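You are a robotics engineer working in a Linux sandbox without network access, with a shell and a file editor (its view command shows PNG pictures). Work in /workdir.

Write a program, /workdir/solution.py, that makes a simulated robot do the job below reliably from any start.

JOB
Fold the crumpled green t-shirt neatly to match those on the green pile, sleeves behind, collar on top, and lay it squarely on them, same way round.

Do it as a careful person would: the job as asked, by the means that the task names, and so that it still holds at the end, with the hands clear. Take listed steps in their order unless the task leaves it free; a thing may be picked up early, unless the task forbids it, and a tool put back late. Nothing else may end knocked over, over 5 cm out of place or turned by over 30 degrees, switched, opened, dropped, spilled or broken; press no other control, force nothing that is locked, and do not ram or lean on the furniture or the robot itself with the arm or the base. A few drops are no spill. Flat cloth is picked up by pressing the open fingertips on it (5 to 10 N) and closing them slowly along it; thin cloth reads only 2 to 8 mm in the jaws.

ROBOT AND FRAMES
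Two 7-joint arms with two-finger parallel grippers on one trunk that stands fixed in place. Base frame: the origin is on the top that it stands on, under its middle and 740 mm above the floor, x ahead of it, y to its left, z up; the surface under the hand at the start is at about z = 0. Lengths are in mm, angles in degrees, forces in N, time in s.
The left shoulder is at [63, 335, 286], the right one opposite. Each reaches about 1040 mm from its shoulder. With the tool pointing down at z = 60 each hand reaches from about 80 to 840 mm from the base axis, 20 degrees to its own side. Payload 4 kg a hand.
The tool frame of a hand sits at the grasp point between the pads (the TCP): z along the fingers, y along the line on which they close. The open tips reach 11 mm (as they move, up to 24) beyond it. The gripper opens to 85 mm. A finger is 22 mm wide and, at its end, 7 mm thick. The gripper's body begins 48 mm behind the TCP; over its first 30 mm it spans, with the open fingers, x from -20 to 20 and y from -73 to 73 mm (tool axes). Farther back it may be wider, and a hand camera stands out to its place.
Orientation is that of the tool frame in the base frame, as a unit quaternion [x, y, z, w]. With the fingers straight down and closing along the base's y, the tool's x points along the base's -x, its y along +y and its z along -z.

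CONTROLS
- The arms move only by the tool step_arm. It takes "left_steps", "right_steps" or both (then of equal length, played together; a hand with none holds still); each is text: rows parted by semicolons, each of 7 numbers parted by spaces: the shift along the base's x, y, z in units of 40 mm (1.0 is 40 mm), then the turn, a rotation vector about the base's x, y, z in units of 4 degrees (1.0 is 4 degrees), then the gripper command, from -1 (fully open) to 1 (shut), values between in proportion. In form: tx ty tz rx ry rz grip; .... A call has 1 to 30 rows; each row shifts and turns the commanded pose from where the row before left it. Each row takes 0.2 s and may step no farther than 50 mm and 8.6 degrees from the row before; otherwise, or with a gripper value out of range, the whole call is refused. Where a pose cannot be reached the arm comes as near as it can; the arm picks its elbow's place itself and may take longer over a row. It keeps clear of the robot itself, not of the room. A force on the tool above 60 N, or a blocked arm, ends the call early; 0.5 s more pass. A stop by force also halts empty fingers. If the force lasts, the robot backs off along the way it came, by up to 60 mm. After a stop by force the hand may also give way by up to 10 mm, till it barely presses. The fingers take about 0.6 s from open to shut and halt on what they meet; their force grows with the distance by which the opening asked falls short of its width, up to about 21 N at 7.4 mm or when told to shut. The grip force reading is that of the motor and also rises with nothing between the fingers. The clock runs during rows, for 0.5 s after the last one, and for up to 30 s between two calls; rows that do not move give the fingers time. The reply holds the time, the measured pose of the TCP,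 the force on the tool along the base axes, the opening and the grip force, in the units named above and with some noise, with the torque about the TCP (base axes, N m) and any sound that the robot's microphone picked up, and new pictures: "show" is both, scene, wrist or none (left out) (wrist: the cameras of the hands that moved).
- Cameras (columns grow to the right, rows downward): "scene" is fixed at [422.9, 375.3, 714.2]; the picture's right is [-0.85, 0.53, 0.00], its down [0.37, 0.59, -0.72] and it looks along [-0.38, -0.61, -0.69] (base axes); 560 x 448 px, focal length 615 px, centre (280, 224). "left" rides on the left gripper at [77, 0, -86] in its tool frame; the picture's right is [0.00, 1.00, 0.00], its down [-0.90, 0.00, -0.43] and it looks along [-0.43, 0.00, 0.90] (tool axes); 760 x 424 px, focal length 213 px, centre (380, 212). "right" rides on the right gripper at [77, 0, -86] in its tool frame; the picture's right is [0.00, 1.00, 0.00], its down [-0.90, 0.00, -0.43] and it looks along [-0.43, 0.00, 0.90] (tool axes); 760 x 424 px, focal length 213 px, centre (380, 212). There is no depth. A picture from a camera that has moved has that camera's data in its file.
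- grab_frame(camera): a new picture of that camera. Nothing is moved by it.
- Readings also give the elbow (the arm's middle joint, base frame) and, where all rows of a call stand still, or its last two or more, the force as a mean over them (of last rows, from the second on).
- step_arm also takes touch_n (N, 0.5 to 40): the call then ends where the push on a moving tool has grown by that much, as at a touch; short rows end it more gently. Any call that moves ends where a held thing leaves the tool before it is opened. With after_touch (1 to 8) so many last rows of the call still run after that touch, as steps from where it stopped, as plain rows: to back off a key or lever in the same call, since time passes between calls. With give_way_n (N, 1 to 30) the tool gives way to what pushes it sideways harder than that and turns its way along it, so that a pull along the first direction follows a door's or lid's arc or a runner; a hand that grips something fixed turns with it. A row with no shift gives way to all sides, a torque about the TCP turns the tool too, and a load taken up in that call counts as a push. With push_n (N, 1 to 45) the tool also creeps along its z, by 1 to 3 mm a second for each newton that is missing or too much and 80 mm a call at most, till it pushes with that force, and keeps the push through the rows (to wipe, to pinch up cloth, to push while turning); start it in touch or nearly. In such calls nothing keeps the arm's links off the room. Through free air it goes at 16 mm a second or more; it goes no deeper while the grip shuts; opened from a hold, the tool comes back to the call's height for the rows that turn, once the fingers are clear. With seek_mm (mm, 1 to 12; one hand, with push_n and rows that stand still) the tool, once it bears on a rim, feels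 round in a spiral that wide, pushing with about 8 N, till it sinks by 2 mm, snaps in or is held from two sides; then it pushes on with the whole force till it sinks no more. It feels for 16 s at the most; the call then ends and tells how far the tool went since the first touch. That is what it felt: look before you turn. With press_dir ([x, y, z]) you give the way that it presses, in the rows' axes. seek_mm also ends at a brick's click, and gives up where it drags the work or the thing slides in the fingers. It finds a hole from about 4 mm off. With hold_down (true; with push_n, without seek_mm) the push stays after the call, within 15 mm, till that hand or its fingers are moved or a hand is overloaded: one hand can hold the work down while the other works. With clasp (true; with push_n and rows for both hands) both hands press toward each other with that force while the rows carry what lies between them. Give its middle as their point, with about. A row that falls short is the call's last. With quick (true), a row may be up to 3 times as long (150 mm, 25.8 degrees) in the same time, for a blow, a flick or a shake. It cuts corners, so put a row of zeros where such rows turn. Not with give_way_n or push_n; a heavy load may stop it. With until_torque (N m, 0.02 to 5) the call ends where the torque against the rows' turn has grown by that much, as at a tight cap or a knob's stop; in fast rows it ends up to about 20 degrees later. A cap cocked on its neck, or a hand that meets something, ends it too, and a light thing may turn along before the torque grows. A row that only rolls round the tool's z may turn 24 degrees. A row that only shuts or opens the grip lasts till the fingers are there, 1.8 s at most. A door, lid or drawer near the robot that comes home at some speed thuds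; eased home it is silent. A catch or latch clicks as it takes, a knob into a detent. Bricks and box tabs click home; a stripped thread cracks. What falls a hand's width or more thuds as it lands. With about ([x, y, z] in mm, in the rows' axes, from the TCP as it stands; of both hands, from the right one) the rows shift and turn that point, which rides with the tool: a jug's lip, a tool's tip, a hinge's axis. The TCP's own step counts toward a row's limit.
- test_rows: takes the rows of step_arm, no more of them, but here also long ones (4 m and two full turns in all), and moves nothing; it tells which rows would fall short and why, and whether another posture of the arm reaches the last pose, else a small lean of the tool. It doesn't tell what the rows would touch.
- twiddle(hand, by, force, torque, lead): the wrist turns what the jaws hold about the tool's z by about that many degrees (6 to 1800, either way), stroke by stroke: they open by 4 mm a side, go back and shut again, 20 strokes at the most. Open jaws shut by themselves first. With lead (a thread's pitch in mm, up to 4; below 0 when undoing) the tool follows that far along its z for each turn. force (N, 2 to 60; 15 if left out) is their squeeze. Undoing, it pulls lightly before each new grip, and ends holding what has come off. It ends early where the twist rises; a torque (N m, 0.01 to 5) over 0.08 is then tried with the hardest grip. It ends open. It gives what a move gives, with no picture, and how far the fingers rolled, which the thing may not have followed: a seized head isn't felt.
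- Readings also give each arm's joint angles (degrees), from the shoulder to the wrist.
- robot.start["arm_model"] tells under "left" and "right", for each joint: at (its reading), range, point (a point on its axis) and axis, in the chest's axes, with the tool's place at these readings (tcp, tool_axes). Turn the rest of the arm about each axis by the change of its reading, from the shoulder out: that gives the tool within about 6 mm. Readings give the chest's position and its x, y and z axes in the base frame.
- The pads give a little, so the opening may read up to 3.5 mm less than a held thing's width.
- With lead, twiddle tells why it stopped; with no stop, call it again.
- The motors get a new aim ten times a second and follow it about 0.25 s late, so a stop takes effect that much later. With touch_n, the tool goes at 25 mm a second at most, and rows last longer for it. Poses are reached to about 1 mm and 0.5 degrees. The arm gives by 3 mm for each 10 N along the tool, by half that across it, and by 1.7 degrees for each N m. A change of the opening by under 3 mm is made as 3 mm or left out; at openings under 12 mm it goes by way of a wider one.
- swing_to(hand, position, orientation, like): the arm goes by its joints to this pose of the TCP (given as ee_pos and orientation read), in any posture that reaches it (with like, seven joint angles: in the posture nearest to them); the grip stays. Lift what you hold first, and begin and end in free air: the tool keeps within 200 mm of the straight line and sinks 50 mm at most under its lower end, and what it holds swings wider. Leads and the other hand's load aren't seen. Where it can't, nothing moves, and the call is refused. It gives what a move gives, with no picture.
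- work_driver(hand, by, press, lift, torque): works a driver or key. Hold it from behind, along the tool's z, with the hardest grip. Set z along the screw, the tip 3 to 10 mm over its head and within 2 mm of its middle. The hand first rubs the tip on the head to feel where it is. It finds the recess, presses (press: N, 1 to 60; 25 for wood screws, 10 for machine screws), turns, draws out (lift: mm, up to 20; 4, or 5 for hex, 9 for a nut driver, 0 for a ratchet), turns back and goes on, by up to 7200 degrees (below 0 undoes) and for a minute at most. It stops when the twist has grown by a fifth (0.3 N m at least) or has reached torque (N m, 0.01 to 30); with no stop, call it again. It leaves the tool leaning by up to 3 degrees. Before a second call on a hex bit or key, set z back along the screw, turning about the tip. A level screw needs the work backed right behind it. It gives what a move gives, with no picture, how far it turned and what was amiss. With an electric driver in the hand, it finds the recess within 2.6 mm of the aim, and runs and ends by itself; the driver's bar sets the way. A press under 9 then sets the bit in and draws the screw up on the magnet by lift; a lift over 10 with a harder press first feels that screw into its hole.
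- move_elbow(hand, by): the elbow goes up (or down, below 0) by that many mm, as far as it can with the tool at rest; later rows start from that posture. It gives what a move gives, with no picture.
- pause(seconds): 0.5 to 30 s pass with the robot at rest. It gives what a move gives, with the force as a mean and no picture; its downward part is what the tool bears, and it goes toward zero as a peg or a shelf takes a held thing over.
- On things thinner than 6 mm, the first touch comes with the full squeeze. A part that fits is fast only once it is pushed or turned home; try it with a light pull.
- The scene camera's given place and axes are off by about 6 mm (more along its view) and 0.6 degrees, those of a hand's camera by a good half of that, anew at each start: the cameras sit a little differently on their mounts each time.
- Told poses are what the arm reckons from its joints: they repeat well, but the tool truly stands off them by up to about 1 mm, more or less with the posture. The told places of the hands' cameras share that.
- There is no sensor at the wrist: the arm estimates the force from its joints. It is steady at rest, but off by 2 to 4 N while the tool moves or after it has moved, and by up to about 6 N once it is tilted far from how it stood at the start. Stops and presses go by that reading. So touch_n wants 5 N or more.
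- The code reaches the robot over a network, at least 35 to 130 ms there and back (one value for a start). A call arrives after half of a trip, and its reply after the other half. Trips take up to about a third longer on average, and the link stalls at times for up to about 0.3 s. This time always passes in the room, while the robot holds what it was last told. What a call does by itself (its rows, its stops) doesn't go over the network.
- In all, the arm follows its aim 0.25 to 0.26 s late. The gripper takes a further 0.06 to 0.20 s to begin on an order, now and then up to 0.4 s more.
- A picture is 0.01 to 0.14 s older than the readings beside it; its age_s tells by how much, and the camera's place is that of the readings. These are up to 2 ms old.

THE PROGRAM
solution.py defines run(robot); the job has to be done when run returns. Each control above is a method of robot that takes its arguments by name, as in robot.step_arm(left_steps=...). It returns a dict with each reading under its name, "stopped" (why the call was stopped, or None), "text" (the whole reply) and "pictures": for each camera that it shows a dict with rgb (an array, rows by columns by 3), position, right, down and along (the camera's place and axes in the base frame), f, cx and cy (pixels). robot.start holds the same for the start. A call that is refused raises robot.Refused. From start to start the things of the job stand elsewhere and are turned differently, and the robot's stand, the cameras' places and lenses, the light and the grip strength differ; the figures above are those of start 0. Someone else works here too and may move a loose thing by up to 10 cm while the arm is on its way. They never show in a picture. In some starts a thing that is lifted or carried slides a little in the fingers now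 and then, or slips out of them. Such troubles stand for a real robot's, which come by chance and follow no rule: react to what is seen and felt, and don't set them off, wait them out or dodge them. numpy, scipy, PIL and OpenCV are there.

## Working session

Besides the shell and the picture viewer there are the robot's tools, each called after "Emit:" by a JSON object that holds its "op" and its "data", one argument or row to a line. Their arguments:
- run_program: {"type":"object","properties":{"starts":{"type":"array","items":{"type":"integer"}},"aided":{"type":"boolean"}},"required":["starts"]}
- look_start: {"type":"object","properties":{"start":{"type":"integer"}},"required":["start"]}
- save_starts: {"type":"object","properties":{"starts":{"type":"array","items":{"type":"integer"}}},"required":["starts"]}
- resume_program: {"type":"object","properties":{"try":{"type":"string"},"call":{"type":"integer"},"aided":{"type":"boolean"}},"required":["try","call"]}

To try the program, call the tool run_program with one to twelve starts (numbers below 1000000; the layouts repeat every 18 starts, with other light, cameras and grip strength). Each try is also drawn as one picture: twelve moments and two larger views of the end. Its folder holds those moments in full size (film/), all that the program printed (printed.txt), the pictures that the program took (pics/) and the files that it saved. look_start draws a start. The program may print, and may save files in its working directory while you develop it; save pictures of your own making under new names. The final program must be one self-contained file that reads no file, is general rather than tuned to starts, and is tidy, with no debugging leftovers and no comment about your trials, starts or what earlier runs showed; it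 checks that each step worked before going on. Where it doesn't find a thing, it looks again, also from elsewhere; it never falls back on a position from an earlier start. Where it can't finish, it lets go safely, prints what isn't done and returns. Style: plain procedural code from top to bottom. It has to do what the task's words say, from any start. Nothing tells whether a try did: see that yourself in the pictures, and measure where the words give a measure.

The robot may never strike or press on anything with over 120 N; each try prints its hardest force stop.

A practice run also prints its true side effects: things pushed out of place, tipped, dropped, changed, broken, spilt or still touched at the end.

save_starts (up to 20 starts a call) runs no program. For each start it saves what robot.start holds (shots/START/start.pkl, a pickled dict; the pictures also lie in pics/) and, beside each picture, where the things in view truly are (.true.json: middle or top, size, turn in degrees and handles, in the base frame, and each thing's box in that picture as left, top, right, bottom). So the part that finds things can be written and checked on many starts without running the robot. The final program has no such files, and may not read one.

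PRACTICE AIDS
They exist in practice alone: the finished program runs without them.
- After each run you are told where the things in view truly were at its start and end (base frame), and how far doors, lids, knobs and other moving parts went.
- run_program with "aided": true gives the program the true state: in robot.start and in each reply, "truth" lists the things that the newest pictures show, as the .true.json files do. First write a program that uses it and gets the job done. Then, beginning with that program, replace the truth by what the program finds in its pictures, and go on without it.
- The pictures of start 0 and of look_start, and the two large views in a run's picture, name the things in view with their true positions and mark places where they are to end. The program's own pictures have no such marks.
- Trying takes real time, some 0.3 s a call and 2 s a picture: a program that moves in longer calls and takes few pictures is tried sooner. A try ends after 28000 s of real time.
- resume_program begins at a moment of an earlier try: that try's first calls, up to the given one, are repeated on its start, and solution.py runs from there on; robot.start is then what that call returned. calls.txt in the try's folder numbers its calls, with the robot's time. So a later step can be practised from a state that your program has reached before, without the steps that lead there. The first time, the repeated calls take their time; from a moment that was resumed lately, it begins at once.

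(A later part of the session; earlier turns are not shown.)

```bash
cd /workdir; cat sol/a_motion.py; cat dev/xv.sh; cat dev/final.py
```

```text
"""Fold the crumpled green t-shirt and lay it on the green pile.

The shirt is hung from its far ends until its sleeves show, spread face down with the collar toward
the robot, folded in at both sides and then in half, lifted by its shoulders and laid face up on the pile.
Lengths are in mm and angles in degrees, in the base frame.
"""
import itertools
import math

import cv2
import numpy as np
from scipy import ndimage as ndi
from scipy.optimize import least_squares, minimize
from scipy.spatial.distance import cdist
from scipy.spatial.transform import Rotation as Rot

HANDS = ("left", "right")
SIDE = {"left": 1, "right": -1}
OTHER = {"left": "right", "right": "left"}
SHOULDER = {h: np.array([61.0, 333.0 * SIDE[h], 286.0]) for h in HANDS}
UPPER_ARM, FOREARM, HAND = 421.0, 314.0, 309.5
TIP = 24.5  # the shut fingertips reach this far beyond the TCP
HOLDING = 0.7  # least opening that shows cloth in the jaws
LOOK_HEIGHT = 400.0
ATTEMPTS = 8

S = {}  # the robot, its last reply, the commanded poses and what has been found


class Trouble(Exception):
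    """A step did not work; the shirt has to be looked at anew."""


# ---------------------------------------------------------------- geometry

def unit(v):
    v = np.asarray(v, float)
    return v / max(np.linalg.norm(v), 1e-9)


def heading(angle):
    return np.array([math.cos(math.radians(angle)), math.sin(math.radians(angle))])


def bearing(v):
    return math.degrees(math.atan2(v[1], v[0]))


def wrap(angle):
    return (angle + 180) % 360 - 180


def placed(pose, points):
    """Points of a frame with the pose (x, y, angle), in the base frame."""
    return np.asarray(pose[:2]) + np.asarray(points, float) @ np.array([heading(pose[2]), heading(pose[2] + 90)])


def local(pose, points):
    """Points of the base frame, in the frame with this pose."""
    return (np.asarray(points, float) - pose[:2]) @ np.array([heading(pose[2]), heading(pose[2] + 90)]).T


# ---------------------------------------------------------------- the arms
# A hand's pose is the place of its shut fingertips, its yaw and its lean. At yaw 0 the fingers close
# along y with the camera toward -x. The lean is a level vector, in degrees, that swings the tips its way.

# Spheres (x, y, z from the fingertips, radius) that cover a hand and its camera.
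HAND_SPHERES = np.array([(0, 0, -15, 16), (0, 0, -60, 36), (0, 30, -100, 30), (0, -30, -100, 30), (77, 25, -115, 25),
                         (77, -25, -115, 25)] + [(0, 0, -back, 44) for back in range(135, 340, 50)], float)


def rotation(vector):
    return cv2.Rodrigues(np.asarray(vector, float))[0]


def rotation_vector(turn):
    axis = np.array([turn[2, 1] - turn[1, 2], turn[0, 2] - turn[2, 0], turn[1, 0] - turn[0, 1]]) / 2
    return unit(axis) * math.atan2(np.linalg.norm(axis), (np.trace(turn) - 1) / 2)


def attitude(yaw, lean):
    """The tool's axes, as columns."""
    return rotation(np.radians([lean[1], -lean[0], 0])) @ rotation([0, 0, math.radians(yaw)]) * (-1, 1, -1)


def pointing(lean):
    angle = math.hypot(*lean)
    share = math.sin(math.radians(angle)) / max(angle, 1e-9)
    return np.array([lean[0] * share, lean[1] * share, -math.cos(math.radians(angle))])


def azimuth(h, p):
    return bearing(np.asarray(p[:2]) - SHOULDER[h][:2])


def elbow_over(h, wrist):
    """The elbow in the plain posture, where it stands highest."""
    x, y, z = wrist - SHOULDER[h]
    d, level = math.hypot(x, y, z), math.hypot(x, y)
    slope = math.asin(z / d) - math.acos(max(-1, min(1, (d * d + FOREARM ** 2 - UPPER_ARM ** 2) / (2 * d * FOREARM))))
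    return wrist - FOREARM * np.array([x / level * math.cos(slope), y / level * math.cos(slope), math.sin(slope)])


def in_reach(h, tip, lean, margin=0.0):
    axis = pointing(lean)
    wrist = tip - (HAND + TIP) * axis
    if not 258 + margin < math.dist(wrist, SHOULDER[h]) < 712 - margin:
        return False
    elbow = elbow_over(h, wrist)
    bend = math.degrees(math.acos((wrist - elbow) @ axis / (FOREARM + 1e-6)))
    tipped_back = (SHOULDER[h] - elbow)[:2] @ heading(azimuth(h, wrist))
    return bend < 105 - margin / 4 and tipped_back < (max(25, lookup(S["walls"], SHOULDER[h][:2]) - 130) if "walls" in S else 25)


def reach_lean(h, tip, wanted):
    """The lean nearest to the wanted one with which the arm reaches the tip; None if there is none."""
    outward = heading(azimuth(h, tip))
    for extra in sorted(range(-50, 91), key=abs):
        if in_reach(h, tip, wanted + extra * outward):
            return wanted + extra * outward
    return None


def tilt_at(h, pose):
    lean = reach_lean(h, pose["tip"], pose["lean"])
    return pose["lean"] if lean is None else lean


def level_lean(h, xy, yaw, wanted=0.0):
    """Like reach_lean at the table, but only about the closing line, which keeps both fingertips down."""
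    for angle in sorted(range(-55, 56), key=lambda a: abs(a - wanted)):
        if all(in_reach(h, np.array([*xy, z]), angle * heading(yaw), 6) for z in (0, 50)):
            return angle * heading(yaw)
    return None


def spheres(h, tip, axes, wrist, elbow):
    """Spheres (x, y, z, radius) that cover an arm."""
    joints = np.array([wrist, elbow, SHOULDER[h], SHOULDER[h] * (1, 1, 0)])
    links = (joints[:3, None] + np.diff(joints, axis=0)[:, None] * np.linspace(0.15, 1, 6)[:, None]).reshape(-1, 3)
    return np.c_[np.vstack([tip + HAND_SPHERES[:, :3] @ axes.T, links]), np.r_[HAND_SPHERES[:, 3], np.full(len(links), 47)]]


def off_walls(arm):
    """How far an arm stays from the walls and from whatever may be mounted on them."""
    return (lookup(S["walls"], arm[:, :2]) - arm[:, 3] - 18 * (arm[:, 2] > 150)).min() if "walls" in S else 100.0


def off_trunk(arm):
    """How far an arm stays from the post between the arms, and its hand from its own base."""
    return min((np.hypot(arm[:, 0], arm[:, 1]) - arm[:, 3]).min() - 30, cdist(arm[:8, :3], arm[-6:, :3]).min() - 85)


def apart(left, right):
    return (cdist(left[:, :3], right[:, :3]) - left[:, None, 3] - right[:, 3]).min()


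def plain_arm(h, pose):
    """The spheres of an arm that holds this pose in the plain posture, and its own leeway there."""
    lean = reach_lean(h, pose["tip"], pose["lean"])
    if lean is None:
        return None, -100.0
    axes = attitude(pose["yaw"], lean)
    wrist = pose["tip"] - (HAND + TIP) * axes[:, 2]
    arm = spheres(h, pose["tip"], axes, wrist, elbow_over(h, wrist))
    twist = abs(pose["yaw"] - azimuth(h, pose["tip"]) - 180)
    return arm, min(off_walls(arm), off_trunk(arm), 2 * (170 - twist))


def leeway(poses):
    """How far the arms in these poses stay from each other, the walls, the trunk and the wrists' stops."""
    (left, own_left), (right, own_right) = (plain_arm(h, poses[h]) for h in HANDS)
    return -100.0 if left is None or right is None else min(own_left, own_right, apart(left, right))


def leeway_along(poses, stations):
    """The least leeway of the arms as they go from these poses through these stations."""
    least = leeway(poses)
    for station in stations:
        poses = {h: arrived(poses[h], station[h]) if h in station else poses[h] for h in HANDS}
        least = min(least, leeway(poses))
        if least < -20:
            break
    return least


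def linkage(h, joints):
    """At these joint angles: a point on each joint's axis, those axes, the TCP and the tool's axes."""
    model = S["model"][h]
    turn, shift, points, axes = np.eye(3), S["chest"], [], []
    for axis, point, angle in zip(model["axis"], model["point"], np.radians(joints - model["at"])):
        points.append(turn @ point + shift)
        axes.append(turn @ axis)
        turn = turn @ rotation(axis * angle)
        shift = points[-1] - turn @ point
    return np.array(points), np.array(axes), turn @ model["tcp"] + shift, turn @ model["tool_axes"].T


def postures(h, rows):
    """The arm's spheres after each of these rows: it follows them with the least turn of its joints."""
    joints = np.array(S["reply"][h + "_joint angles"])
    points, axes, tcp, tool = linkage(h, joints)
    goal, wanted, arms = tcp, tool, []
    for row in rows:
        count = 1 + int(max(np.linalg.norm(row[:3]), np.linalg.norm(row[3:6]) / 2) * 1.5)
        for _ in range(count):
            goal, wanted = goal + 40 * row[:3] / count, rotation(np.radians(4 * row[3:6] / count)) @ wanted
            jacobian = np.c_[np.cross(axes, tcp - points) / 300, axes].T
            miss = np.r_[(goal - tcp) / 300, rotation_vector(wanted @ tool.T)]
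            step = np.degrees(jacobian.T @ np.linalg.solve(jacobian @ jacobian.T + 1e-4 * np.eye(6), miss))
            joints = np.clip(joints + step, *S["model"][h]["range"].T)
            points, axes, tcp, tool = linkage(h, joints)
        arms.append(spheres(h, tcp + TIP * tool[:, 2], tool, points[5], points[3]))
    S["predicted"] = dict(S.get("predicted", {}), **{h: joints})
    return arms


def clears_walls(rows):
    """Whether the arms, elbows and all, keep off the walls through these rows, or at least come no nearer."""
    for h, part in rows.items():
        room = [off_walls(arm) for arm in postures(h, [np.zeros(7), *part])]
        if min(room) < min(3, room[0] - 3):
            note("   WALL", h, round(room[0]), round(min(room)), int(np.argmin(room)), len(room))
            return False
    return True


def gap(h):
    return S["reply"][h + "_finger_gap"]


def measured(h):
    reply = S["reply"]
    axes = Rot.from_quat(reply[h + "_orientation"]).as_matrix()
    lean = unit(axes[:2, 2]) * math.degrees(math.acos(np.clip(-axes[2, 2], -1, 1)))
    tip = np.array(reply[h + "_ee_pos"]) + TIP * axes[:, 2]
    yaw = bearing((attitude(0, lean).T @ axes[:, 0]) * [1, -1, 1])
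    joints = reply[h + "_joint angles"]
    guess = azimuth(h, tip) + 180 - SIDE[h] * joints[6]
    return {"tip": tip, "yaw": guess + wrap(yaw - guess), "lean": lean, "tilt": lean}


def to(xy=None, z=None, yaw=None, lean=None, gap=None, speed=45.0, rows=1):
    """A waypoint; what is left out stays as it is. The speed is in mm a row."""
    return {"xy": xy, "z": z, "yaw": yaw, "lean": lean, "gap": gap, "speed": speed, "rows": rows}


def arrived(pose, point):
    xy = pose["tip"][:2] if point["xy"] is None else point["xy"]
    z = pose["tip"][2] if point["z"] is None else point["z"]
    goal = {key: pose[key] if point[key] is None else point[key] for key in ("yaw", "lean", "gap")}
    return dict(goal, tip=np.array([*xy, z], float), lean=np.array(goal["lean"], float))


def leg(h, start, goal, count):
    """The rows that take a hand from one pose to the next, and the pose reached."""
    rows, last = [], start
    off = start["tilt"] - tilt_at(h, start)
    for t in np.arange(1, count + 1) / count:
        pose = {key: start[key] + (goal[key] - start[key]) * t for key in ("tip", "yaw", "lean", "gap")}
        pose["tilt"] = tilt_at(h, pose) + off * (1 - t)
        shift = pose["tip"] - last["tip"] - TIP * (pointing(pose["tilt"]) - pointing(last["tilt"]))
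        turn = rotation_vector(attitude(pose["yaw"], pose["tilt"]) @ attitude(last["yaw"], last["tilt"]).T)
        rows.append(np.array([*(shift / 40), *(np.degrees(turn) / 4), np.clip(1 - pose["gap"] / 42.5, -1, 1)]))
        last = pose
    return rows, last


def rows_for(stations):
    """The rows that take the hands through these stations in step, and the poses at their end."""
    poses = {h: S["pose"][h] for h in HANDS if any(h in station for station in stations)}
    rows = {h: [] for h in poses}
    for station in stations:
        goals = {h: arrived(poses[h], station.get(h, to())) for h in poses}
        count = max(max(point["rows"], math.ceil(np.linalg.norm(goals[h]["tip"] - poses[h]["tip"]) / point["speed"]))
                    for h, point in station.items())
        for _ in range(8):
            legs = {h: leg(h, poses[h], goals[h], count) for h in poses}
            worst = max(max(np.linalg.norm(r[:3]) / 1.24, np.linalg.norm(r[3:6]) / 2.12) for part, _ in legs.values() for r in part)
            if worst <= 1:
                break
            count = math.ceil(count * min(worst, 2))
        for h in poses:
            rows[h] += legs[h][0]
            poses[h] = legs[h][1]
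    return rows, poses


def as_steps(rows):
    return {h + "_steps": "; ".join(" ".join(f"{x:.5f}" for x in row) for row in part) for h, part in rows.items()}


def play(stations, show=None, **options):
    """Moves the hands through these stations, each a waypoint by hand; tells whether they got to the end."""
    rows, poses = rows_for(stations)
    if not clears_walls(rows):
        for h in rows:
            if S["pose"][h]["tip"][2] > 150 and S["pose"][h]["gap"] > 0:
                untwist(h)
        rows, poses = rows_for(stations)
        if not clears_walls(rows):
            raise Trouble("an arm would have come too near a wall")
    total = max(len(part) for part in rows.values())
    for first in range(0, total, 30):
        if show and first + 30 >= total:
            options["show"] = show
        S["reply"] = S["robot"].step_arm(**as_steps({h: part[first:first + 30] for h, part in rows.items()}), **options)
        log("call")
        if S["reply"]["stopped"] or "out of reach" in S["reply"]["text"]:
            if "touch_n" not in options: note("SHORT", {h: np.round(poses[h]["tip"]) for h in poses}, extra())
            for h in poses:
                S["pose"][h] = dict(measured(h), gap=S["pose"][h]["gap"])
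            return False
    for h in poses:
        off = np.linalg.norm(linkage(h, S["predicted"][h])[0][3] - linkage(h, np.array(S["reply"][h + "_joint angles"]))[0][3])
        if off > 25: note("ELBOW OFF", h, round(off), S["predicted"][h], S["reply"][h + "_joint angles"])
    S["pose"].update(poses)
    return True


def move(stations, show=None):
    if not play(stations, show):
        raise Trouble(S["reply"]["stopped"] or "a pose was out of reach")


def untwist(h):
    """Swings an arm whose joints have drifted back into its plain posture; the hand must be in free air."""
    reply, pose = S["reply"], S["pose"][h]
    joints = reply[h + "_joint angles"]
    if abs(joints[2]) > 20 or abs(joints[4]) > 20 or joints[5] < 0:
        toward = azimuth(h, pose["tip"])
        plain = [-SIDE[h] * toward, 15, 0, joints[3], 0, abs(joints[5]), SIDE[h] * wrap(toward + 180 - pose["yaw"])]
        try:
            S["reply"] = S["robot"].swing_to(hand=h, position=reply[h + "_ee_pos"], orientation=reply[h + "_orientation"], like=plain)
        except S["robot"].Refused as e:
            note("REFUSED", e)
            return
        log("swing")
        S["pose"][h] = dict(measured(h), gap=pose["gap"])


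def passable(stations):
    """Whether the arms can follow these stations from where they are, by their model and by the robot's own test."""
    if not clears_walls(rows_for(stations)[0]):
        return False
    rows = {}
    for h in HANDS:
        rows[h], pose = [], S["pose"][h]
        for station in stations[:30]:
            part, pose = leg(h, pose, arrived(pose, station.get(h, to())), max(1, 30 // len(stations)))
            rows[h] += part
    try:
        text = S["robot"].test_rows(**as_steps(rows))["text"]
    except S["robot"].Refused as e:
        note("REFUSED", e)
        return True
    if "fall short" in text: note("   test_rows", len(stations), text[:160].replace("\n", " "))
    return "fall short" not in text


def swing(start, goal):
    """Stations between two poses of both hands, which wheel round each other instead of passing close."""
    ends = []
    for poses in (start, goal):
        left, right = poses["left"]["tip"][:2], poses["right"]["tip"][:2]
        ends.append(np.array([*((left + right) / 2), np.linalg.norm(left - right) / 2, 90 + wrap(bearing(left - right) - 90)]))
    count = 3 + int(abs(ends[1][3] - ends[0][3]) // 25)
    stations = []
    for t in np.arange(1, count + 1) / count:
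        x, y, half, angle = ends[0] + (ends[1] - ends[0]) * t
        mix = {h: {key: start[h][key] + (goal[h][key] - start[h][key]) * t for key in ("tip", "yaw", "lean")} for h in HANDS}
        stations.append({h: to((x, y) + SIDE[h] * half * heading(angle), mix[h]["tip"][2], mix[h]["yaw"], mix[h]["lean"]) for h in HANDS})
    return stations


def way_to(goal, straight=True):
    """Stations through the air to these poses, by way of each hand's own side if the straight way is tight."""
    def ways():
        if straight:
            yield swing(S["pose"], goal)
        for y in (150, 260):
            via = {h: arrived(S["pose"][h], to((400, S["middle"] + y * SIDE[h]), 260, 180, (0, 0))) for h in HANDS}
            for half in (via, dict(S["pose"], left=via["left"]), dict(S["pose"], right=via["right"])):
                yield swing(S["pose"], half) + (swing(half, via) if half is not via else []) + swing(via, goal)

    wanted, tried = min(25, leeway(S["pose"]) - 3, leeway(goal) - 3), []
    for way in ways():
        tried.append((leeway_along(S["pose"], way) - 500 * (not clears_walls(rows_for(way)[0])), way))
        if tried[-1][0] >= wanted:
            break
    return max(tried, key=lambda item: item[0])[1]


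def travel(poses, show=None):
    """Takes both hands through the air to these poses."""
    for attempt in range(3):
        stations = way_to(poses, attempt == 0)
        for h in HANDS:
            stations[-1][h]["gap"] = poses[h]["gap"]
        if play(stations, show):
            return
        if S["reply"]["stopped"]:
            break
    raise Trouble("the arms could not get where they had to")


def upright(xy, z, yaw=180.0):
    """The pose of an open hand that points straight down."""
    return {"tip": np.array([*xy, z], float), "yaw": yaw, "lean": np.zeros(2), "gap": 85.0}


def aside(poses, stations=()):
    """Adds a pose for the idle hand, if there is one, that keeps it out of the other's way."""
    if len(poses) == 2:
        return poses
    h = OTHER[next(iter(poses))]
    options = []
    for angle, radius in itertools.product(range(0, 91, 15), (280, 380)):
        idle = upright(SHOULDER[h][:2] + radius * heading(SIDE[h] * angle), 300, 180.0 + SIDE[h] * angle)
        both = dict(poses, **{h: idle})
        options.append((min(leeway_along(both, stations), 60) - 0.03 * np.linalg.norm(idle["tip"] - S["pose"][h]["tip"]), both))
    return max(options, key=lambda option: option[0])[1]
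#!/bin/bash
# usage: xv.sh "[dict(..),..]" WATCH [override]
cd /workdir; rm -rf cache/claim; mkdir -p cache/claim; (echo "VARIANTS=$1"; cat dev/x_var.py $3) > /tmp/xv.py; dev/xf.sh ${2:-False} /tmp/xv.py
"""builds the tidy single file from sol/"""
import re,sys
src="".join(open(f"/workdir/sol/{n}.py").read() for n in ("a_motion","b_vision","c_task","d_fold"))
src=re.sub(r"    for h in poses:\n        off = .*\n        if off > 25: note.*\n","",src)
out=[]
for l in src.split("\n"):
    s=l.strip()
    if re.match(r"(note|log|snap|truth)\(",s) or re.match(r"if .*: note\(",s) or s.startswith('S["predicted"]') or s.endswith("# dev"): continue
    out.append(l.replace(".Refused as e:",".Refused:"))
src="\n".join(out).rstrip()+"\n"
open(sys.argv[1] if len(sys.argv)>1 else "/workdir/solution.py","w").write(src)
compile(src,"x","exec")
assert not re.search(r"\b(note|log|snap|truth)\((?!cv2)",src.replace("np.log(","")), re.findall(r".*\b(?:note|log|snap|truth)\(.*",src)
print("final",len(src.split("\n")),"lines")
```

```bash
cd /workdir; cat sol/c_task.py; cat dev/x_var.py; cat dev/xf.sh; cat dev/t28.py
```

```text
# ---------------------------------------------------------------- looking

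def nearer_hand(xy):
    return "right" if xy[1] < 0 else "left"


def look_with(h, xy, z):
    """The view of one hand from above a place."""
    travel(aside({h: upright(xy, z)}), show="wrist")
    return pictures([h])


def look_closely(centre):
    """Two views of a place from either side, and the height of the cloth there."""
    h = nearer_hand(centre)
    views = look_with(h, centre + (10, 45), 290)
    move([{h: to(centre + (10, -45))}], show="wrist")
    views += pictures([h])
    untwist(h)
    return views, print_height(views, centre)


def measure_pile(centre):
    """Looks closely at a green patch; gives the pile's place, size, height and print, if that is what it is."""
    views, top = look_closely(centre)
    pile = pile_in(views, top - 12)
    note("pile", top, pile and (pile["pose"], pile["size"]))
    snap("pile", views, top - 12, pile and pile["mask"])
    return pile and dict(pile, top=top, print=print_on(views, pile["mask"], top))


def find_pile(views):
    """Tries the green patches of these views, the squarest first."""
    green = patches(green_map(views, 45)[0], 8000)
    for patch in sorted(green, key=lambda patch: -patch.sum() / box_of(patch)[1].prod()):
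        pile = measure_pile(GRID[patch].mean(axis=0))
        if pile:
            S["pile"] = pile
            return [other for other in green if other is not patch]
    raise Trouble("the green pile was not found")


def look_round():
    """Turns both hands on the spot and calibrates their cameras on the way; gives the first and the last views."""
    first, views = dict(S["pose"]), []
    S["mount errors"] = dict.fromkeys(HANDS, np.zeros(6))
    for share, lean in ((1, 0), (0.67, 0), (0.33, 10), (0, 25), (0, 0)):
        move([{h: to(z=LOOK_HEIGHT + share * (p["tip"][2] - LOOK_HEIGHT), yaw=180 + share * (p["yaw"] - 180), lean=(lean, 0), gap=85)
               for h, p in first.items()}], show="wrist")
        views += pictures()
    S["mount errors"] = mount_errors(views)
    return remounted(views[:2] + views[-2:], S["mount errors"])


def survey():
    """Maps the table, finds the pile and picks the place where the shirt is to be spread."""
    views = look_round()
    S["table hue"] = {h: table_hue(picture) for h, picture in views[-2:]}
    map_table(views)
    heaps = find_pile(views)
    map_room(heaps[0] if heaps else S["pile"]["mask"], [S["pile"]["mask"]])
    pick_spot()


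def pick_spot():
    """Picks the pose, collar toward the robot, in which the flat shirt has room and the hands reach what they fold."""
    needs = [(S["room"], beads(closed(OUTLINE), 30)[0], 60, 6), (GRID[..., 0], [(0, 0)], 270, 0.1), (S["walls"], OUTLINE[[0, -1]], 92, 20)]
    for h in HANDS:
        needs.append((S["low"][h], np.array([(20, 62), (118, 217), (360, 147), (LENGTH, 62)]) * (1, SIDE[h]), 5, 2))
    cost, spot = min((best_spot(angle, needs) for angle in (0, -4, 4, -8, 8)), key=lambda spot: spot[0] + abs(spot[1][2]))
    if "spot" not in S or shortfall(S["spot"][None, :2], S["spot"][2], needs)[0] > cost + 15:
        note("spot", spot, round(cost))
        S["spot"], S["middle"] = spot, spot[1]


def look():
    """Looks down on the work place with both hands; gives the views and the shirt's patch."""
    centre = placed(S["spot"], (195, 0))
    for shift in ((0, 0), (-90, 0), (90, 0), (0, -200), (0, 200)):
        travel({h: upright(centre + shift + (0, 150 * SIDE[h]), LOOK_HEIGHT) for h in HANDS}, show="wrist")
        views = pictures()
        truth()
        for h in HANDS:
            untwist(h)
        green, seen = green_map(views, 4)
        S["things"] = np.where(seen, bare_and_taken(views)[1], S["things"])
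        found = patches(green, 6000)
        loose = [patch for patch in found if (patch & S["pile"]["mask"]).sum() < 0.2 * S["pile"]["mask"].sum()]
        loose = loose or patches(green & ~behind_pile(views), 12000)
        if loose and seen[ndi.binary_dilation(loose[0], iterations=3)].mean() > 0.99:
            map_room(loose[0], [S["pile"]["mask"]] + [patch for patch in found if not (patch & loose[0]).any()])
            return views, loose[0]
    raise Trouble("the shirt was not found")


# ---------------------------------------------------------------- taking hold and letting go

def holds(h, tip, bite, lean=(0, 0), tilt=2.5, cost=0.0):
    """The poses in which a hand can hold the cloth so far in from a tip, its outer finger the lower one."""
    edge, inward = tip[:2]
    xy = edge + (bite - 2) * heading(inward)
    room = lookup(S["room"], placed((*xy, inward), [(-30, 0), (-13, 0), (17, 0)])).min()
    xy = xy + np.clip(19 - room, 0, 3) * heading(inward)
    poses = []
    for yaw in inward + 90 + 180 * np.arange(-3, 5):
        level = level_lean(h, xy, yaw, lean @ heading(yaw)) if abs(yaw - azimuth(h, xy) - 180) < 165 else None
        if level is not None and room > 10 and all(np.linalg.norm(xy - at) > 30 for at in S["missed"]):
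            poses.append({"tip": np.array([*xy, 0.0]), "yaw": yaw, "lean": level + tilt * heading(inward), "gap": 0.0, "inward": inward,
                          "width": bite + 9, "roomy": room > 19, "wanted": np.asarray(lean, float), "cost": cost + max(0, 25 - room)})
    return poses


def opened(pose, height):
    """The pose of a hand that stands open over its hold, at this height; an idle hand's stays as it is."""
    if "inward" not in pose:
        return pose
    return arrived(pose, to(pose["tip"][:2] - (pose["width"] / 2 - 2) * heading(pose["inward"]), pose["tip"][2] + height, gap=pose["width"]))


def combined(options):
    """Every way to pick one of its holds for each hand."""
    return [dict(zip(options, chosen)) for chosen in itertools.product(*options.values())]


def choose(choices, route, variants=(None,)):
    """Of these holds and the variants of a route, the best that the arms can do: (poses, stations), or None."""
    plans = []
    for held in choices:
        if leeway({h: opened(p, 60) for h, p in aside(held).items()}) > 5:
            for rank, variant in enumerate(variants):
                stations = route(held, variant)
                poses = aside(held, stations)
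                room = leeway_along(poses, stations)
                awkward = np.mean([0.2 * np.linalg.norm(p["lean"]) + p["cost"] for p in held.values()])
                if room > 10:
                    plans.append((8 * rank + awkward - min(room, 45), poses, stations))
                if room > 45:
                    break
    for cost, poses, stations in sorted(plans, key=lambda plan: plan[0])[:40]:
        above = way_to({h: opened(p, 100) for h, p in poses.items()})
        if passable(above + [{h: to(p["tip"][:2], p["tip"][2]) for h, p in poses.items()}] + stations):
            note("   chosen", len(plans), round(cost), round(leeway_along(poses, stations)), [(round(p["yaw"]), p["lean"]) for p in poses.values()])
            return poses, stations
    note("   no plan", len(plans), len(choices))
    return None


def touch_height(pose, width):
    """The height of a pose at which the lower of the open fingers meets what the cloth lies on."""
    x, y, z = attitude(pose["yaw"], pose["lean"])[2]
    drawn_back = 57 * (0.9956 - math.sqrt(1 - (width / 114 - 0.094) ** 2))
    return pose["tip"][2] + z * drawn_back + 11 * abs(x) + (width / 2 + 5) * abs(y)


def felt_height(xy, guess):
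    """The height at which the fingers touch the cloth at a place."""
    h = nearer_hand(xy)
    travel(aside({h: dict(upright(xy, guess + 50), gap=40)}))
    move([{h: to(z=guess + 18)}])
    if play([{h: to(z=guess - 25, speed=5)}], touch_n=6):
        raise Trouble("the fingers did not touch the pile")
    height = S["pose"][h]["tip"][2] - touch_height(dict(S["pose"][h], tip=np.zeros(3)), 40)
    move([{h: to(z=guess + 120, lean=(0, 0))}])
    note("felt", height, guess)
    return height


def nip(poses, thickness=HOLDING):
    """Takes hold of the cloth's edge: the inner finger stays on the cloth while the outer one sweeps toward it.

    A hand that has less than this thickness in its jaws tries again: deeper, lower and, where there is room, wider.
    """
    hands = [h for h in HANDS if "inward" in poses[h]]
    inward = {h: heading(poses[h]["inward"]) for h in hands}
    travel({h: opened(p, 100) for h, p in poses.items()})
    for more in (0, 4, 8):
        ends = {h: poses[h]["tip"][:2] + more * inward[h] for h in hands}
        width = {h: poses[h]["width"] + 1.75 * more * poses[h]["roomy"] for h in hands}
        move([{h: to(ends[h] - (width[h] / 2 - 2) * inward[h], poses[h]["tip"][2] + 32, gap=width[h]) for h in hands}])
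        pressing = hands
        while pressing and not play([{h: to(z=touch_height(poses[h], width[h]) - 1 - more / 4, speed=6) for h in pressing}], touch_n=14):
            pressing = [h for h in pressing if f"({h} hand)" not in (S["reply"]["stopped"] or f"({h} hand)")]
        rise = {h: touch_height(poses[h], 4) - touch_height(poses[h], width[h]) + 0.8 for h in hands}
        play([{h: to(ends[h], S["pose"][h]["tip"][2] + rise[h], poses[h]["yaw"] + 2, gap=0, rows=5) for h in hands},
              {h: to(yaw=poses[h]["yaw"], rows=3) for h in hands}, {h: to(z=S["pose"][h]["tip"][2] + 16, rows=2) for h in hands}])
        hands = [h for h in hands if not holding(h) or (gap(h) < thickness and more < 8)]
        if not hands:
            S["missed"] = []
            return
        note("MISSED NIP", hands, [gap(h) for h in hands])
        move([{h: to(z=S["pose"][h]["tip"][2] - 8, gap=width[h], rows=3) for h in hands}])
    S["missed"] += [poses[h]["tip"][:2] for h in hands]
    raise Trouble("the fingers did not catch the cloth")


def holding(h):
    return S["pose"][h]["gap"] == 0 and gap(h) >= HOLDING


def carry(stations):
    """Moves the hands that hold the cloth, and checks that they still do."""
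    move(stations)
    if not all(holding(h) for h in stations[0]):
        raise Trouble("the cloth slipped out of the fingers")


def with_release(stations, ways, brush=28, opening=14):
    """Adds four stations: the fingers open a little, stroke the held edge down these ways, and lift off."""
    rise, wide = 0.4 * (opening - 14), max(opening, 30)
    steps = ((3, rise, 1, opening, 3), (brush, rise + 2, 1, opening, 3), (brush, 40, 0.7, wide, 1), (brush, 85, 0.4, wide, 1))
    return stations + [{h: to(last["xy"] + along * ways[h], last["z"] + up, None, share * np.asarray(last["lean"]), width, rows=rows)
                        for h, last in stations[-1].items()} for along, up, share, width, rows in steps]


def carry_and_release(stations):
    carry(stations[:-4])
    S["let go"] = [(S["pose"][h]["tip"][:2], gap(h)) for h in stations[0]]
    if not play(stations[-4:]):
        play([dict.fromkeys(stations[-1], to(gap=30, rows=3)), {h: to(z=point["z"]) for h, point in stations[-1].items()}])
    for h in stations[0]:
        if abs(S["reply"][h + "_joint angles"][4]) > 100:  # a wrist that has flipped over can be swung back only while it is nearly straight
            play([{h: to(z=S["pose"][h]["tip"][2] + 40)}])
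            untwist(h)


def perform(plan, thickness=HOLDING):
    """Carries out what was chosen; tells whether there was a plan at all."""
    if plan:
        nip(plan[0], thickness)
        carry_and_release(plan[1])
    return bool(plan)


# ---------------------------------------------------------------- spreading the shirt

def drag_route(h):
    """Stations that let the shirt hang from one hand and then draw it out along a free lane."""
    lane = [(u, v) for u in range(-250, 251, 50) for v in (-70, 70)]
    needs = [(S["room"], lane, 60, 1), (S["high"][h], [(-300 * SIDE[h], 0)], -30, 1), (GRID[..., 0], lane, 300, 0.02)]
    needs += [(S["low"][k], [(250 * SIDE[k], 0)], 40, 2) for k in HANDS] + [(S["room"], [(295 * SIDE[h], 0)], 60, 1)]
    spot = min((best_spot(angle, needs) for angle in (90, 80, 100, 70, 110)), key=lambda spot: spot[0])[1]
    way = [(0, 540), (-300, 540), (-295, 465), (-170, 395), (30, 210), (235, 25), (260, 12)]
    points = [(placed(spot, (u * SIDE[h], 0)), z) for u, z in way]
    stations = [{h: to(z=220)}] + [{h: to(xy, z, azimuth(h, xy) + 180, (0, 0))} for xy, z in points]
    return with_release(stations, {h: heading(90 * SIDE[h])}, 15)


def drag_out(tips):
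    """Hangs the shirt from the first of these tips that its hand can take, and draws it out toward that hand's side."""
    for h, tip in tips:
        note("drag_out", h, tip)
        if perform(choose(combined({h: holds(h, tip, 22)}), lambda held, stations: stations, [drag_route(h)])):
            return True
    return False


def far_tips(tips, origin):
    """The tips, those that are sharp and far from a point first, each with the nearer hand and then the other."""
    tips = sorted(tips, key=lambda tip: 250 * tip[2] - np.linalg.norm(tip[0] - origin))
    return [(h, tip) for tip in tips for h in sorted(HANDS, key=lambda h: np.linalg.norm(tip[0] - SHOULDER[h][:2] - (200, 0)))]


def lay_run(shape):
    """How far the hands go as they lay down cloth of this shape."""
    return min(shape[:, 0].max() + 25 + shape[:, 0].min() / 4, 400)


def lay_spots(span, shape, turns):
    """Where the shirt could be laid from two hands, turned so far from the work pose, best first: (pose, the hands' places in it).

    The shape is that of the cloth as it will lie, trailing along the pose's axis.
    """
    near = -np.linalg.norm(GRID - placed(S["spot"], (LENGTH - 45, 0)), axis=2)
    spots = []
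    for turn in turns:
        ends = {h: np.array([0, span / 2 * SIDE[h] * (1 if abs(turn) < 90 else -1)]) for h in HANDS}
        needs = [(S["room"], beads(closed(shape), 40)[0], 30, 3), (S["room"], list(ends.values()), 55, 4)]
        needs += [(S["low"][h], [ends[h]], 20, 2) for h in HANDS] + [(S["high"][h], [ends[h] + (lay_run(shape), 0)], 15, 2) for h in HANDS]
        cost, spot = best_spot(S["spot"][2] + turn, needs + [(near, [(shape[0, 0], 0)], 0, 0.04 * (abs(turn) < 90))])
        spots.append((cost + 0.4 * min(abs(turn), 90), spot, ends))
    return [spot[1:] for spot in sorted(spots, key=lambda spot: spot[0]) if spot[0] < 110]


def untwisted(h, xy, yaw, most=135):
    """The nearest yaw that twists the wrist by no more than so much at this place."""
    return np.clip(yaw, azimuth(h, xy) + 180 - most, azimuth(h, xy) + 180 + most)


def lay_route(poses, spot, ends, shape):
    """Stations that lift the shirt, carry it round and lay it out; what stands out ahead of the hands is set straight down."""
    hang, ahead, run = shape[:, 0].max(), -shape[:, 0].min(), lay_run(shape)
    pair = [poses["left"]["tip"][:2] - poses["right"]["tip"][:2], placed(spot, ends["left"]) - placed(spot, ends["right"])]
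    turn = wrap(bearing(pair[1]) - 90) - wrap(bearing(pair[0]) - 90)
    lifted = {h: dict(p, tip=np.array([*p["tip"][:2], hang + 115]), lean=np.zeros(2)) for h, p in poses.items()}
    way = [(run, hang + 115), (run, hang + 35), (run / 2, (hang + ahead) / 2 + 12), (20, ahead + 22), (0, ahead / 2 + 14), (0, 10)]
    stations = []
    for u, z in way:
        stations.append({})
        for h, p in poses.items():
            xy = placed(spot, ends[h] + (u, 0))
            stations[-1][h] = to(xy, z, untwisted(h, xy, p["yaw"] + turn), (0, 0), speed=35, rows=2)
    start = {h: arrived(lifted[h], stations[0][h]) for h in HANDS}
    stations = [{h: to(z=hang + 115, lean=(0, 0)) for h in HANDS}] + swing(lifted, start) + stations
    return with_release(stations, {h: SIDE[h] * unit(pair[1]) for h in HANDS}, 18)


def draw_taut():
    """Lifts the shirt over the work place and parts the hands till it pulls; gives their distance with it just taut."""
    carry([{h: to(z=380, lean=(0, 0)) for h in HANDS}])
    line = S["pose"]["left"]["tip"][:2] - S["pose"]["right"]["tip"][:2]
    span, goal = np.linalg.norm(line), {}
    for h in HANDS:
        xy = placed(S["spot"], (170, SIDE[h] * span / 2))
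        goal[h] = arrived(S["pose"][h], to(xy, yaw=untwisted(h, xy, S["pose"][h]["yaw"] - wrap(bearing(line) - 90))))
    stations = swing(S["pose"], goal)
    if leeway_along(S["pose"], stations) > 10 and passable(stations):
        carry(stations)
    left, right = (S["pose"][h]["tip"][:2] for h in HANDS)

    def parted(width, speed):
        return [{h: to((left + right) / 2 + SIDE[h] * width / 2 * unit(left - right), speed=speed) for h in HANDS}]

    widths = [w for w in range(500, int(span), -20) if leeway_along(S["pose"], parted(w, 5)) > 10]
    if widths:
        play(parted(widths[0], 5), touch_n=5)
        span = max(span, 0.88 * np.linalg.norm(S["pose"]["left"]["tip"] - S["pose"]["right"]["tip"]))
        carry(parted(span, 30))
    return span


def hanging_shape(span):
    """Roughly how the shirt will lie when two unknown points that far apart are held."""
    ahead, hang, half = (80, 290, 130) if span > 350 else (0, 370, 190)
    return np.array([(hang, -half), (0, -span / 2 - 20), (-ahead, 0), (0, span / 2 + 20), (hang, half)])


def lay_out(tips, turns, span=None, shape=None):
    """Lifts the shirt by a tip for each hand and lays it down; tells whether it did. Without a span, the hands feel for it."""
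    def routes(span):
        form = hanging_shape(span) if shape is None else shape
        return [lambda held, spot=spot, ends=ends: lay_route(held, spot, ends, form) for spot, ends in lay_spots(span, form, turns)]

    line = tips["left"][0] - tips["right"][0]
    options = combined({h: holds(h, tips[h], 22) for h in HANDS}) if abs(wrap(bearing(line) - 90)) < 120 else []
    plan = choose(options, lambda held, route: route(held), routes(span or np.linalg.norm(line) - 35))
    if not plan:
        return False
    nip(plan[0])
    span = span or draw_taut()
    for route in routes(span):
        stations = route(S["pose"])
        if leeway_along(S["pose"], stations) > 5 and passable(stations):
            note("lay_out", [p["xy"] for p in stations[-5].values()], "span", round(np.linalg.norm(line)), round(span), [gap(h) for h in HANDS])
            carry_and_release(stations)
            return True
    raise Trouble("there is no way to lay the shirt down")


def open_up(tips):
    """Lays the shirt out by two sharp tips far apart, avoiding what was just held: a thick wad, or the same two."""
    def worth(pair):
        held = [[(np.linalg.norm(tip[0] - at), thick) for at, thick in S["let go"] if len(S["let go"]) == 2] for tip in pair]
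        again = all(any(distance < 130 for distance, _ in found) for found in held)
        wads = sum(distance < 60 and thick > 3.05 for found in held for distance, thick in found)
        return np.linalg.norm(pair[0][0] - pair[1][0]) - 400 * (pair[0][2] + pair[1][2]) - 170 * wads - 250 * again

    pairs = [pair for pair in itertools.combinations(tips, 2) if np.linalg.norm(pair[0][0] - pair[1][0]) > 230]
    for pair in sorted(pairs, key=worth, reverse=True)[:3]:
        pair = sorted(pair, key=lambda tip: -tip[0][1])
        if any(lay_out(dict(zip(HANDS, order)), (0, -15, 15, -30, 30, -50, 50, 180, -155, 155)) for order in (pair, pair[::-1])):
            return True
    return False


def sleeve_ends(shirt, pose, face_up):
    """The tips of the sleeves, each for the hand on whose side it belongs with the shirt face down."""
    sides = {h: -SIDE[h] if face_up else SIDE[h] for h in HANDS}
    return {h: corner(shirt, pose, SLEEVE_END * (1, side), (-0.15, side)) for h, side in sides.items()}


def lay_by_sleeves(tips):
    span = min(np.linalg.norm(tips["left"][0] - tips["right"][0]) - 10, 2 * SLEEVE_END[1] - 35)
    return lay_out(tips, (0, -10, 10, -20, 20), span, OUTLINE - (SLEEVE_END[0], 0))


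def pull_hem(shirt, pose, peel):
    """Draws the shirt smooth and onto the work place by its hem; peeling it back first turns the shoulders out."""
    points = GRID[shirt]
    flat = local(pose, points)
    skirt = flat[:, 0] > SKIRT[0, 0]
    corners = {h: tip_toward(points[skirt], flat[skirt] @ unit((1, SIDE[h])))[0] for h in HANDS}
    across = unit(corners["left"] - corners["right"])
    outward = bearing(across) - 90
    edges = {h: edge_along(shirt, corners[h] - 24 * SIDE[h] * across - 40 * heading(outward), heading(outward)) for h in HANDS}
    ends = {h: placed(S["spot"], (LENGTH - 18, (HALF_WIDTH - 23) * SIDE[h])) for h in HANDS}
    turn = wrap(S["spot"][2] - outward)
    radius = min(LENGTH - 18 - flat[:, 0].min(), 262)
    early = max(0.1, 1 - 45 / np.linalg.norm(sum(ends[h] - edges[h] for h in HANDS) / 2 + 18 * heading(outward)))
    way = [(0, early / 4, 50), (0, early, 45)]
    if peel:
        way += [(back, early, z) for back, z in ((90, 120), (radius, radius + 18), (radius + 55, radius + 12), (radius - 20, radius), (100, 130))]

    def route(poses, _):
        stations = [{h: to(p["tip"][:2] + (ends[h] - p["tip"][:2]) * t - back * heading(outward + turn), z, p["yaw"] + turn * t, (0, 0), speed=25)
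                     for h, p in poses.items()} for back, t, z in way + [(0, 0.5 + early / 2, 42), (0, 1, 8)]]
        return with_release(stations, dict.fromkeys(HANDS, heading(S["spot"][2])), 18)

    note("pull_hem", edges, peel)
    return perform(choose(combined({h: holds(h, (edges[h], outward + 180), 19) for h in HANDS}), route))


def sleeves_out(shirt, pose):
    """How far out the shorter sleeve reaches."""
    flat = local(pose, GRID[shirt])
    return min(flat[:, 1].max(), -flat[:, 1].min())


def spread(anew):
    """Works on the shirt till it lies flat and face down on the work place; gives its patch and its pose.

    When it is to be spread anew, the shirt is moved at least once, however it lies.
    """
    done, S["let go"] = [], []
    while True:
        views, shirt = look()
        pick_spot()
        skirt, skirt_fit = max((find_line(shirt, line) for line in SKIRTS), key=lambda fit: fit[1])
        yoke, yoke_fit = find_line(shirt, YOKE)
        pose = yoke if yoke_fit > 0.84 else skirt if skirt_fit > 0.9 and sleeves_out(shirt, skirt) > 170 else find_shirt(shirt)
        tips = tips_of(shirt)
        note("SPREAD", done[-1:], pose, "skirt", round(skirt_fit, 2), skirt, "yoke", round(yoke_fit, 2), yoke, "area", shirt.sum() * 4, [g for _, g in S["let go"]])
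        snap(f"{done[-1:]} A {shirt.sum() * .004:.0f}", views, 4, None, [] if pose is None else [placed(pose, closed(OUTLINE))], [e[0] for e in tips])
        if pose is not None:
            flat = local(pose, GRID[shirt])
            top_edge = flat[abs(flat[:, 1]) < 20, 0].min(initial=LENGTH)
            face_up = (local(pose, print_on(views, shirt, 4))[:, 0] > top_edge + 55).sum() > 25
            if skirt_fit > 0.8 and not face_up and abs(wrap(skirt[2] - S["spot"][2])) < 25 and sleeves_out(shirt, skirt) > 170:
                whole = settle(shirt, closed(OUTLINE), skirt)[0]
                off = local(S["spot"], placed(skirt, (LENGTH, 0))) - (LENGTH, 0)
                note("   flat?", overlap(shirt, placed(whole, OUTLINE)), off, sleeves_out(shirt, skirt), whole, S["spot"])
                rim = placed(whole, OUTLINE)
                in_place = -20 < off[0] < 45 and abs(off[1]) < 30 and lookup(S["room"], rim).min() > 18 and lookup(S["walls"], rim).min() > 80
                if in_place and lies_flat(shirt, whole) and (done or not anew):
                    return shirt, whole
                if off[0] < -12 and done[-2:] != ["hem"] * 2 and pull_hem(shirt, skirt, yoke_fit < 0.84):
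                    done.append("hem")
                    continue
        if len(done) >= 16:
            raise Trouble("the shirt could not be spread")
        if pose is not None and done[-6:].count("sleeves") < 3:
            sleeves = sleeve_ends(shirt, pose, face_up)
            note("   up", face_up, sleeves)
            if lay_by_sleeves(sleeves):
                done.append("sleeves")
                continue
            if drag_out(sorted(sleeves.items(), key=lambda item: np.linalg.norm(item[1][0] - SHOULDER[item[0]][:2]))):
                done += ["drag"] * 2
                continue
        wide = shirt.sum() * CELL ** 2 > 52000 and done[-3:] != ["open"] * 3 and done[-1:] != ["drag"]
        if (wide or done[-2:] == ["drag"] * 2) and open_up(tips):
            done.append("open")
        elif drag_out(far_tips(tips, S["let go"][0][0] if done[-1:] == ["drag"] else GRID[shirt].mean(axis=0))):
            done.append("drag")
        else:
            raise Trouble("no tip of the shirt is within reach")
import os
def claim():
    for i in range(100):
        try:
            os.mkdir(f"/workdir/cache/claim/{i}"); return i
        except FileExistsError: pass
V = dict(nip=10, skew=0, back=28, cap=32, v=68, drop=0, wide=0, rlean=10, rpile=0, shift=0, fwd=2)
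def stack_route(poses, package, hang, leans):
    pile, top = S["pile"]["pose"], S["pile height"]
    turn = wrap(pile[2] + 180 - package[2])
    held = {h: local(package, p["tip"][:2]) for h, p in poses.items()}
    stations = [{h: to(placed(package, (u + along * hang, v)), up * hang, speed=25) for h, (u, v) in held.items()}
                for along, up in ((0.1, 0.35), (0.4, 0.8), (0.8, 1.15))]
    stations.append({h: to(z=top + hang + 45, rows=3) for h in HANDS})
    way = [(hang / 2, hang + 45, 0.2), (hang + 8, hang + 45, 0.6), (hang + 8, hang, 0.6)]
    way += [(hang * (1 - math.sin(a)), 17 + (hang - 19) * math.cos(a), 0.6 + 0.8 * a / math.pi) for a in np.radians([20, 40, 55, 70, 82, 90])]
    for along, z, t in way:
        stations.append({})
        for h, p in poses.items():
            L = h == "left"
            xy = placed(pile, held[h] * (1, -1) + (along + V["fwd"], V["shift"] - V["wide"] * L))
            lean = placed((0, 0, pile[2]), (min(t * leans[h][1], V["cap"] if L else 32), SIDE[h] * leans[h][0]))
            edge = 11 * abs(pointing(tilt_at(h, {"tip": np.array([*xy, top + z]), "lean": lean})) @ (*heading(pile[2] + 90), 0))
            stations[-1][h] = to(xy, top + z + edge - L * V["drop"] * (z - 17) / hang, untwisted(h, xy, p["yaw"] + turn + L * V["skew"], 157), lean, speed=30 if z > hang else 20, rows=2)
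    return with_release(stations, dict.fromkeys(HANDS, -heading(pile[2])), 55, 36)
def plan_stack(shirt, pose, half_span):
    flat = local(pose, GRID[shirt])
    low, high = flat.min(axis=0), flat.max(axis=0)
    package = np.array([*placed(pose, (low + high) / 2), pose[2]])
    options, hang = {h: [] for h in HANDS}, LENGTH - 41 - (high[0] - low[0])
    for h, skew, lean, v in (("left", V["skew"], V["nip"], V["v"]), ("right", 0, V["rlean"], 68)):
        grip, inward = placed(package, ((high[0] - low[0]) / 2 - hang, v * SIDE[h])), pose[2] - skew * SIDE[h]
        edge = edge_along(shirt, grip, -heading(inward)) - 3 * heading(inward)
        bite = np.linalg.norm(grip - edge) + 2
        tilt = math.degrees(7 / (bite + 16))
        options[h] += [p for p in holds(h, (edge, inward), bite, lean * heading(inward - 90 * SIDE[h]), tilt, skew / 3) if p["yaw"] > 200]
    leans = [{"left": (10, V["back"]), "right": (V["rpile"], 28)}]
    return choose(combined(options), lambda held, lean: stack_route(held, package, hang, lean), leans)
_run = run
def run(robot):
    V.update(VARIANTS[claim()]); note("VARIANT", V); print("lies on the pile", V)
    _run(robot)
#!/bin/bash
cd /workdir; (echo "RUN='$RUN'; WATCH=${1:-True}"; cat dev/x_far.py $2) > /tmp/x.py; dev/res.sh $RUN /tmp/x.py
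import sys,pickle,os,glob,re
os.chdir('/tmp')
exec(open('/workdir/solution.py').read())
class R: pass
robot=R(); robot.start=pickle.load(open('/workdir/shots/0/start.pkl','rb'))
def choose(choices, route, variants):
    best=[]
    for held in choices:
        if leeway({h:opened(p,60) for h,p in held.items()})>5:
            for k,v in enumerate(variants):
                st=route(held,v); room=leeway_along(held,st)
                aw=np.mean([0.2*np.linalg.norm(p["lean"])+p["cost"] for p in held.values()])
                if room>10: best.append((8*k+aw-min(room,45),k,room,st,held))
                if room>45: break
    if not best: print("none"); return
    c,k,room,st,held=min(best,key=lambda b:b[0])
    print(len(best),k,round(room),[ (np.round(st[-5][h]["xy"]),round(st[-5][h]["z"]),round(st[6][h]["z"]),np.round(tilt_at(h,arrived(held[h],st[-5][h])))) for h in HANDS])
for r in sorted(glob.glob('/workdir/runs/069*')):
    begin(robot); S.update(pickle.load(open(r+'/maps.pkl','rb'))); S["pile height"]=60.
    pose=np.array([float(x) for x in re.findall(r'CHECK the folded shirt \[(.*?)\]',open(r+'/log.txt').read())[-1].split()])
    shirt=drawn(placed(pose,outline_with((1,-1),85,204)))
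    print(r[-3:],np.round(S["pile"]["pose"]),end=' '); plan_stack(shirt,pose,68)
```

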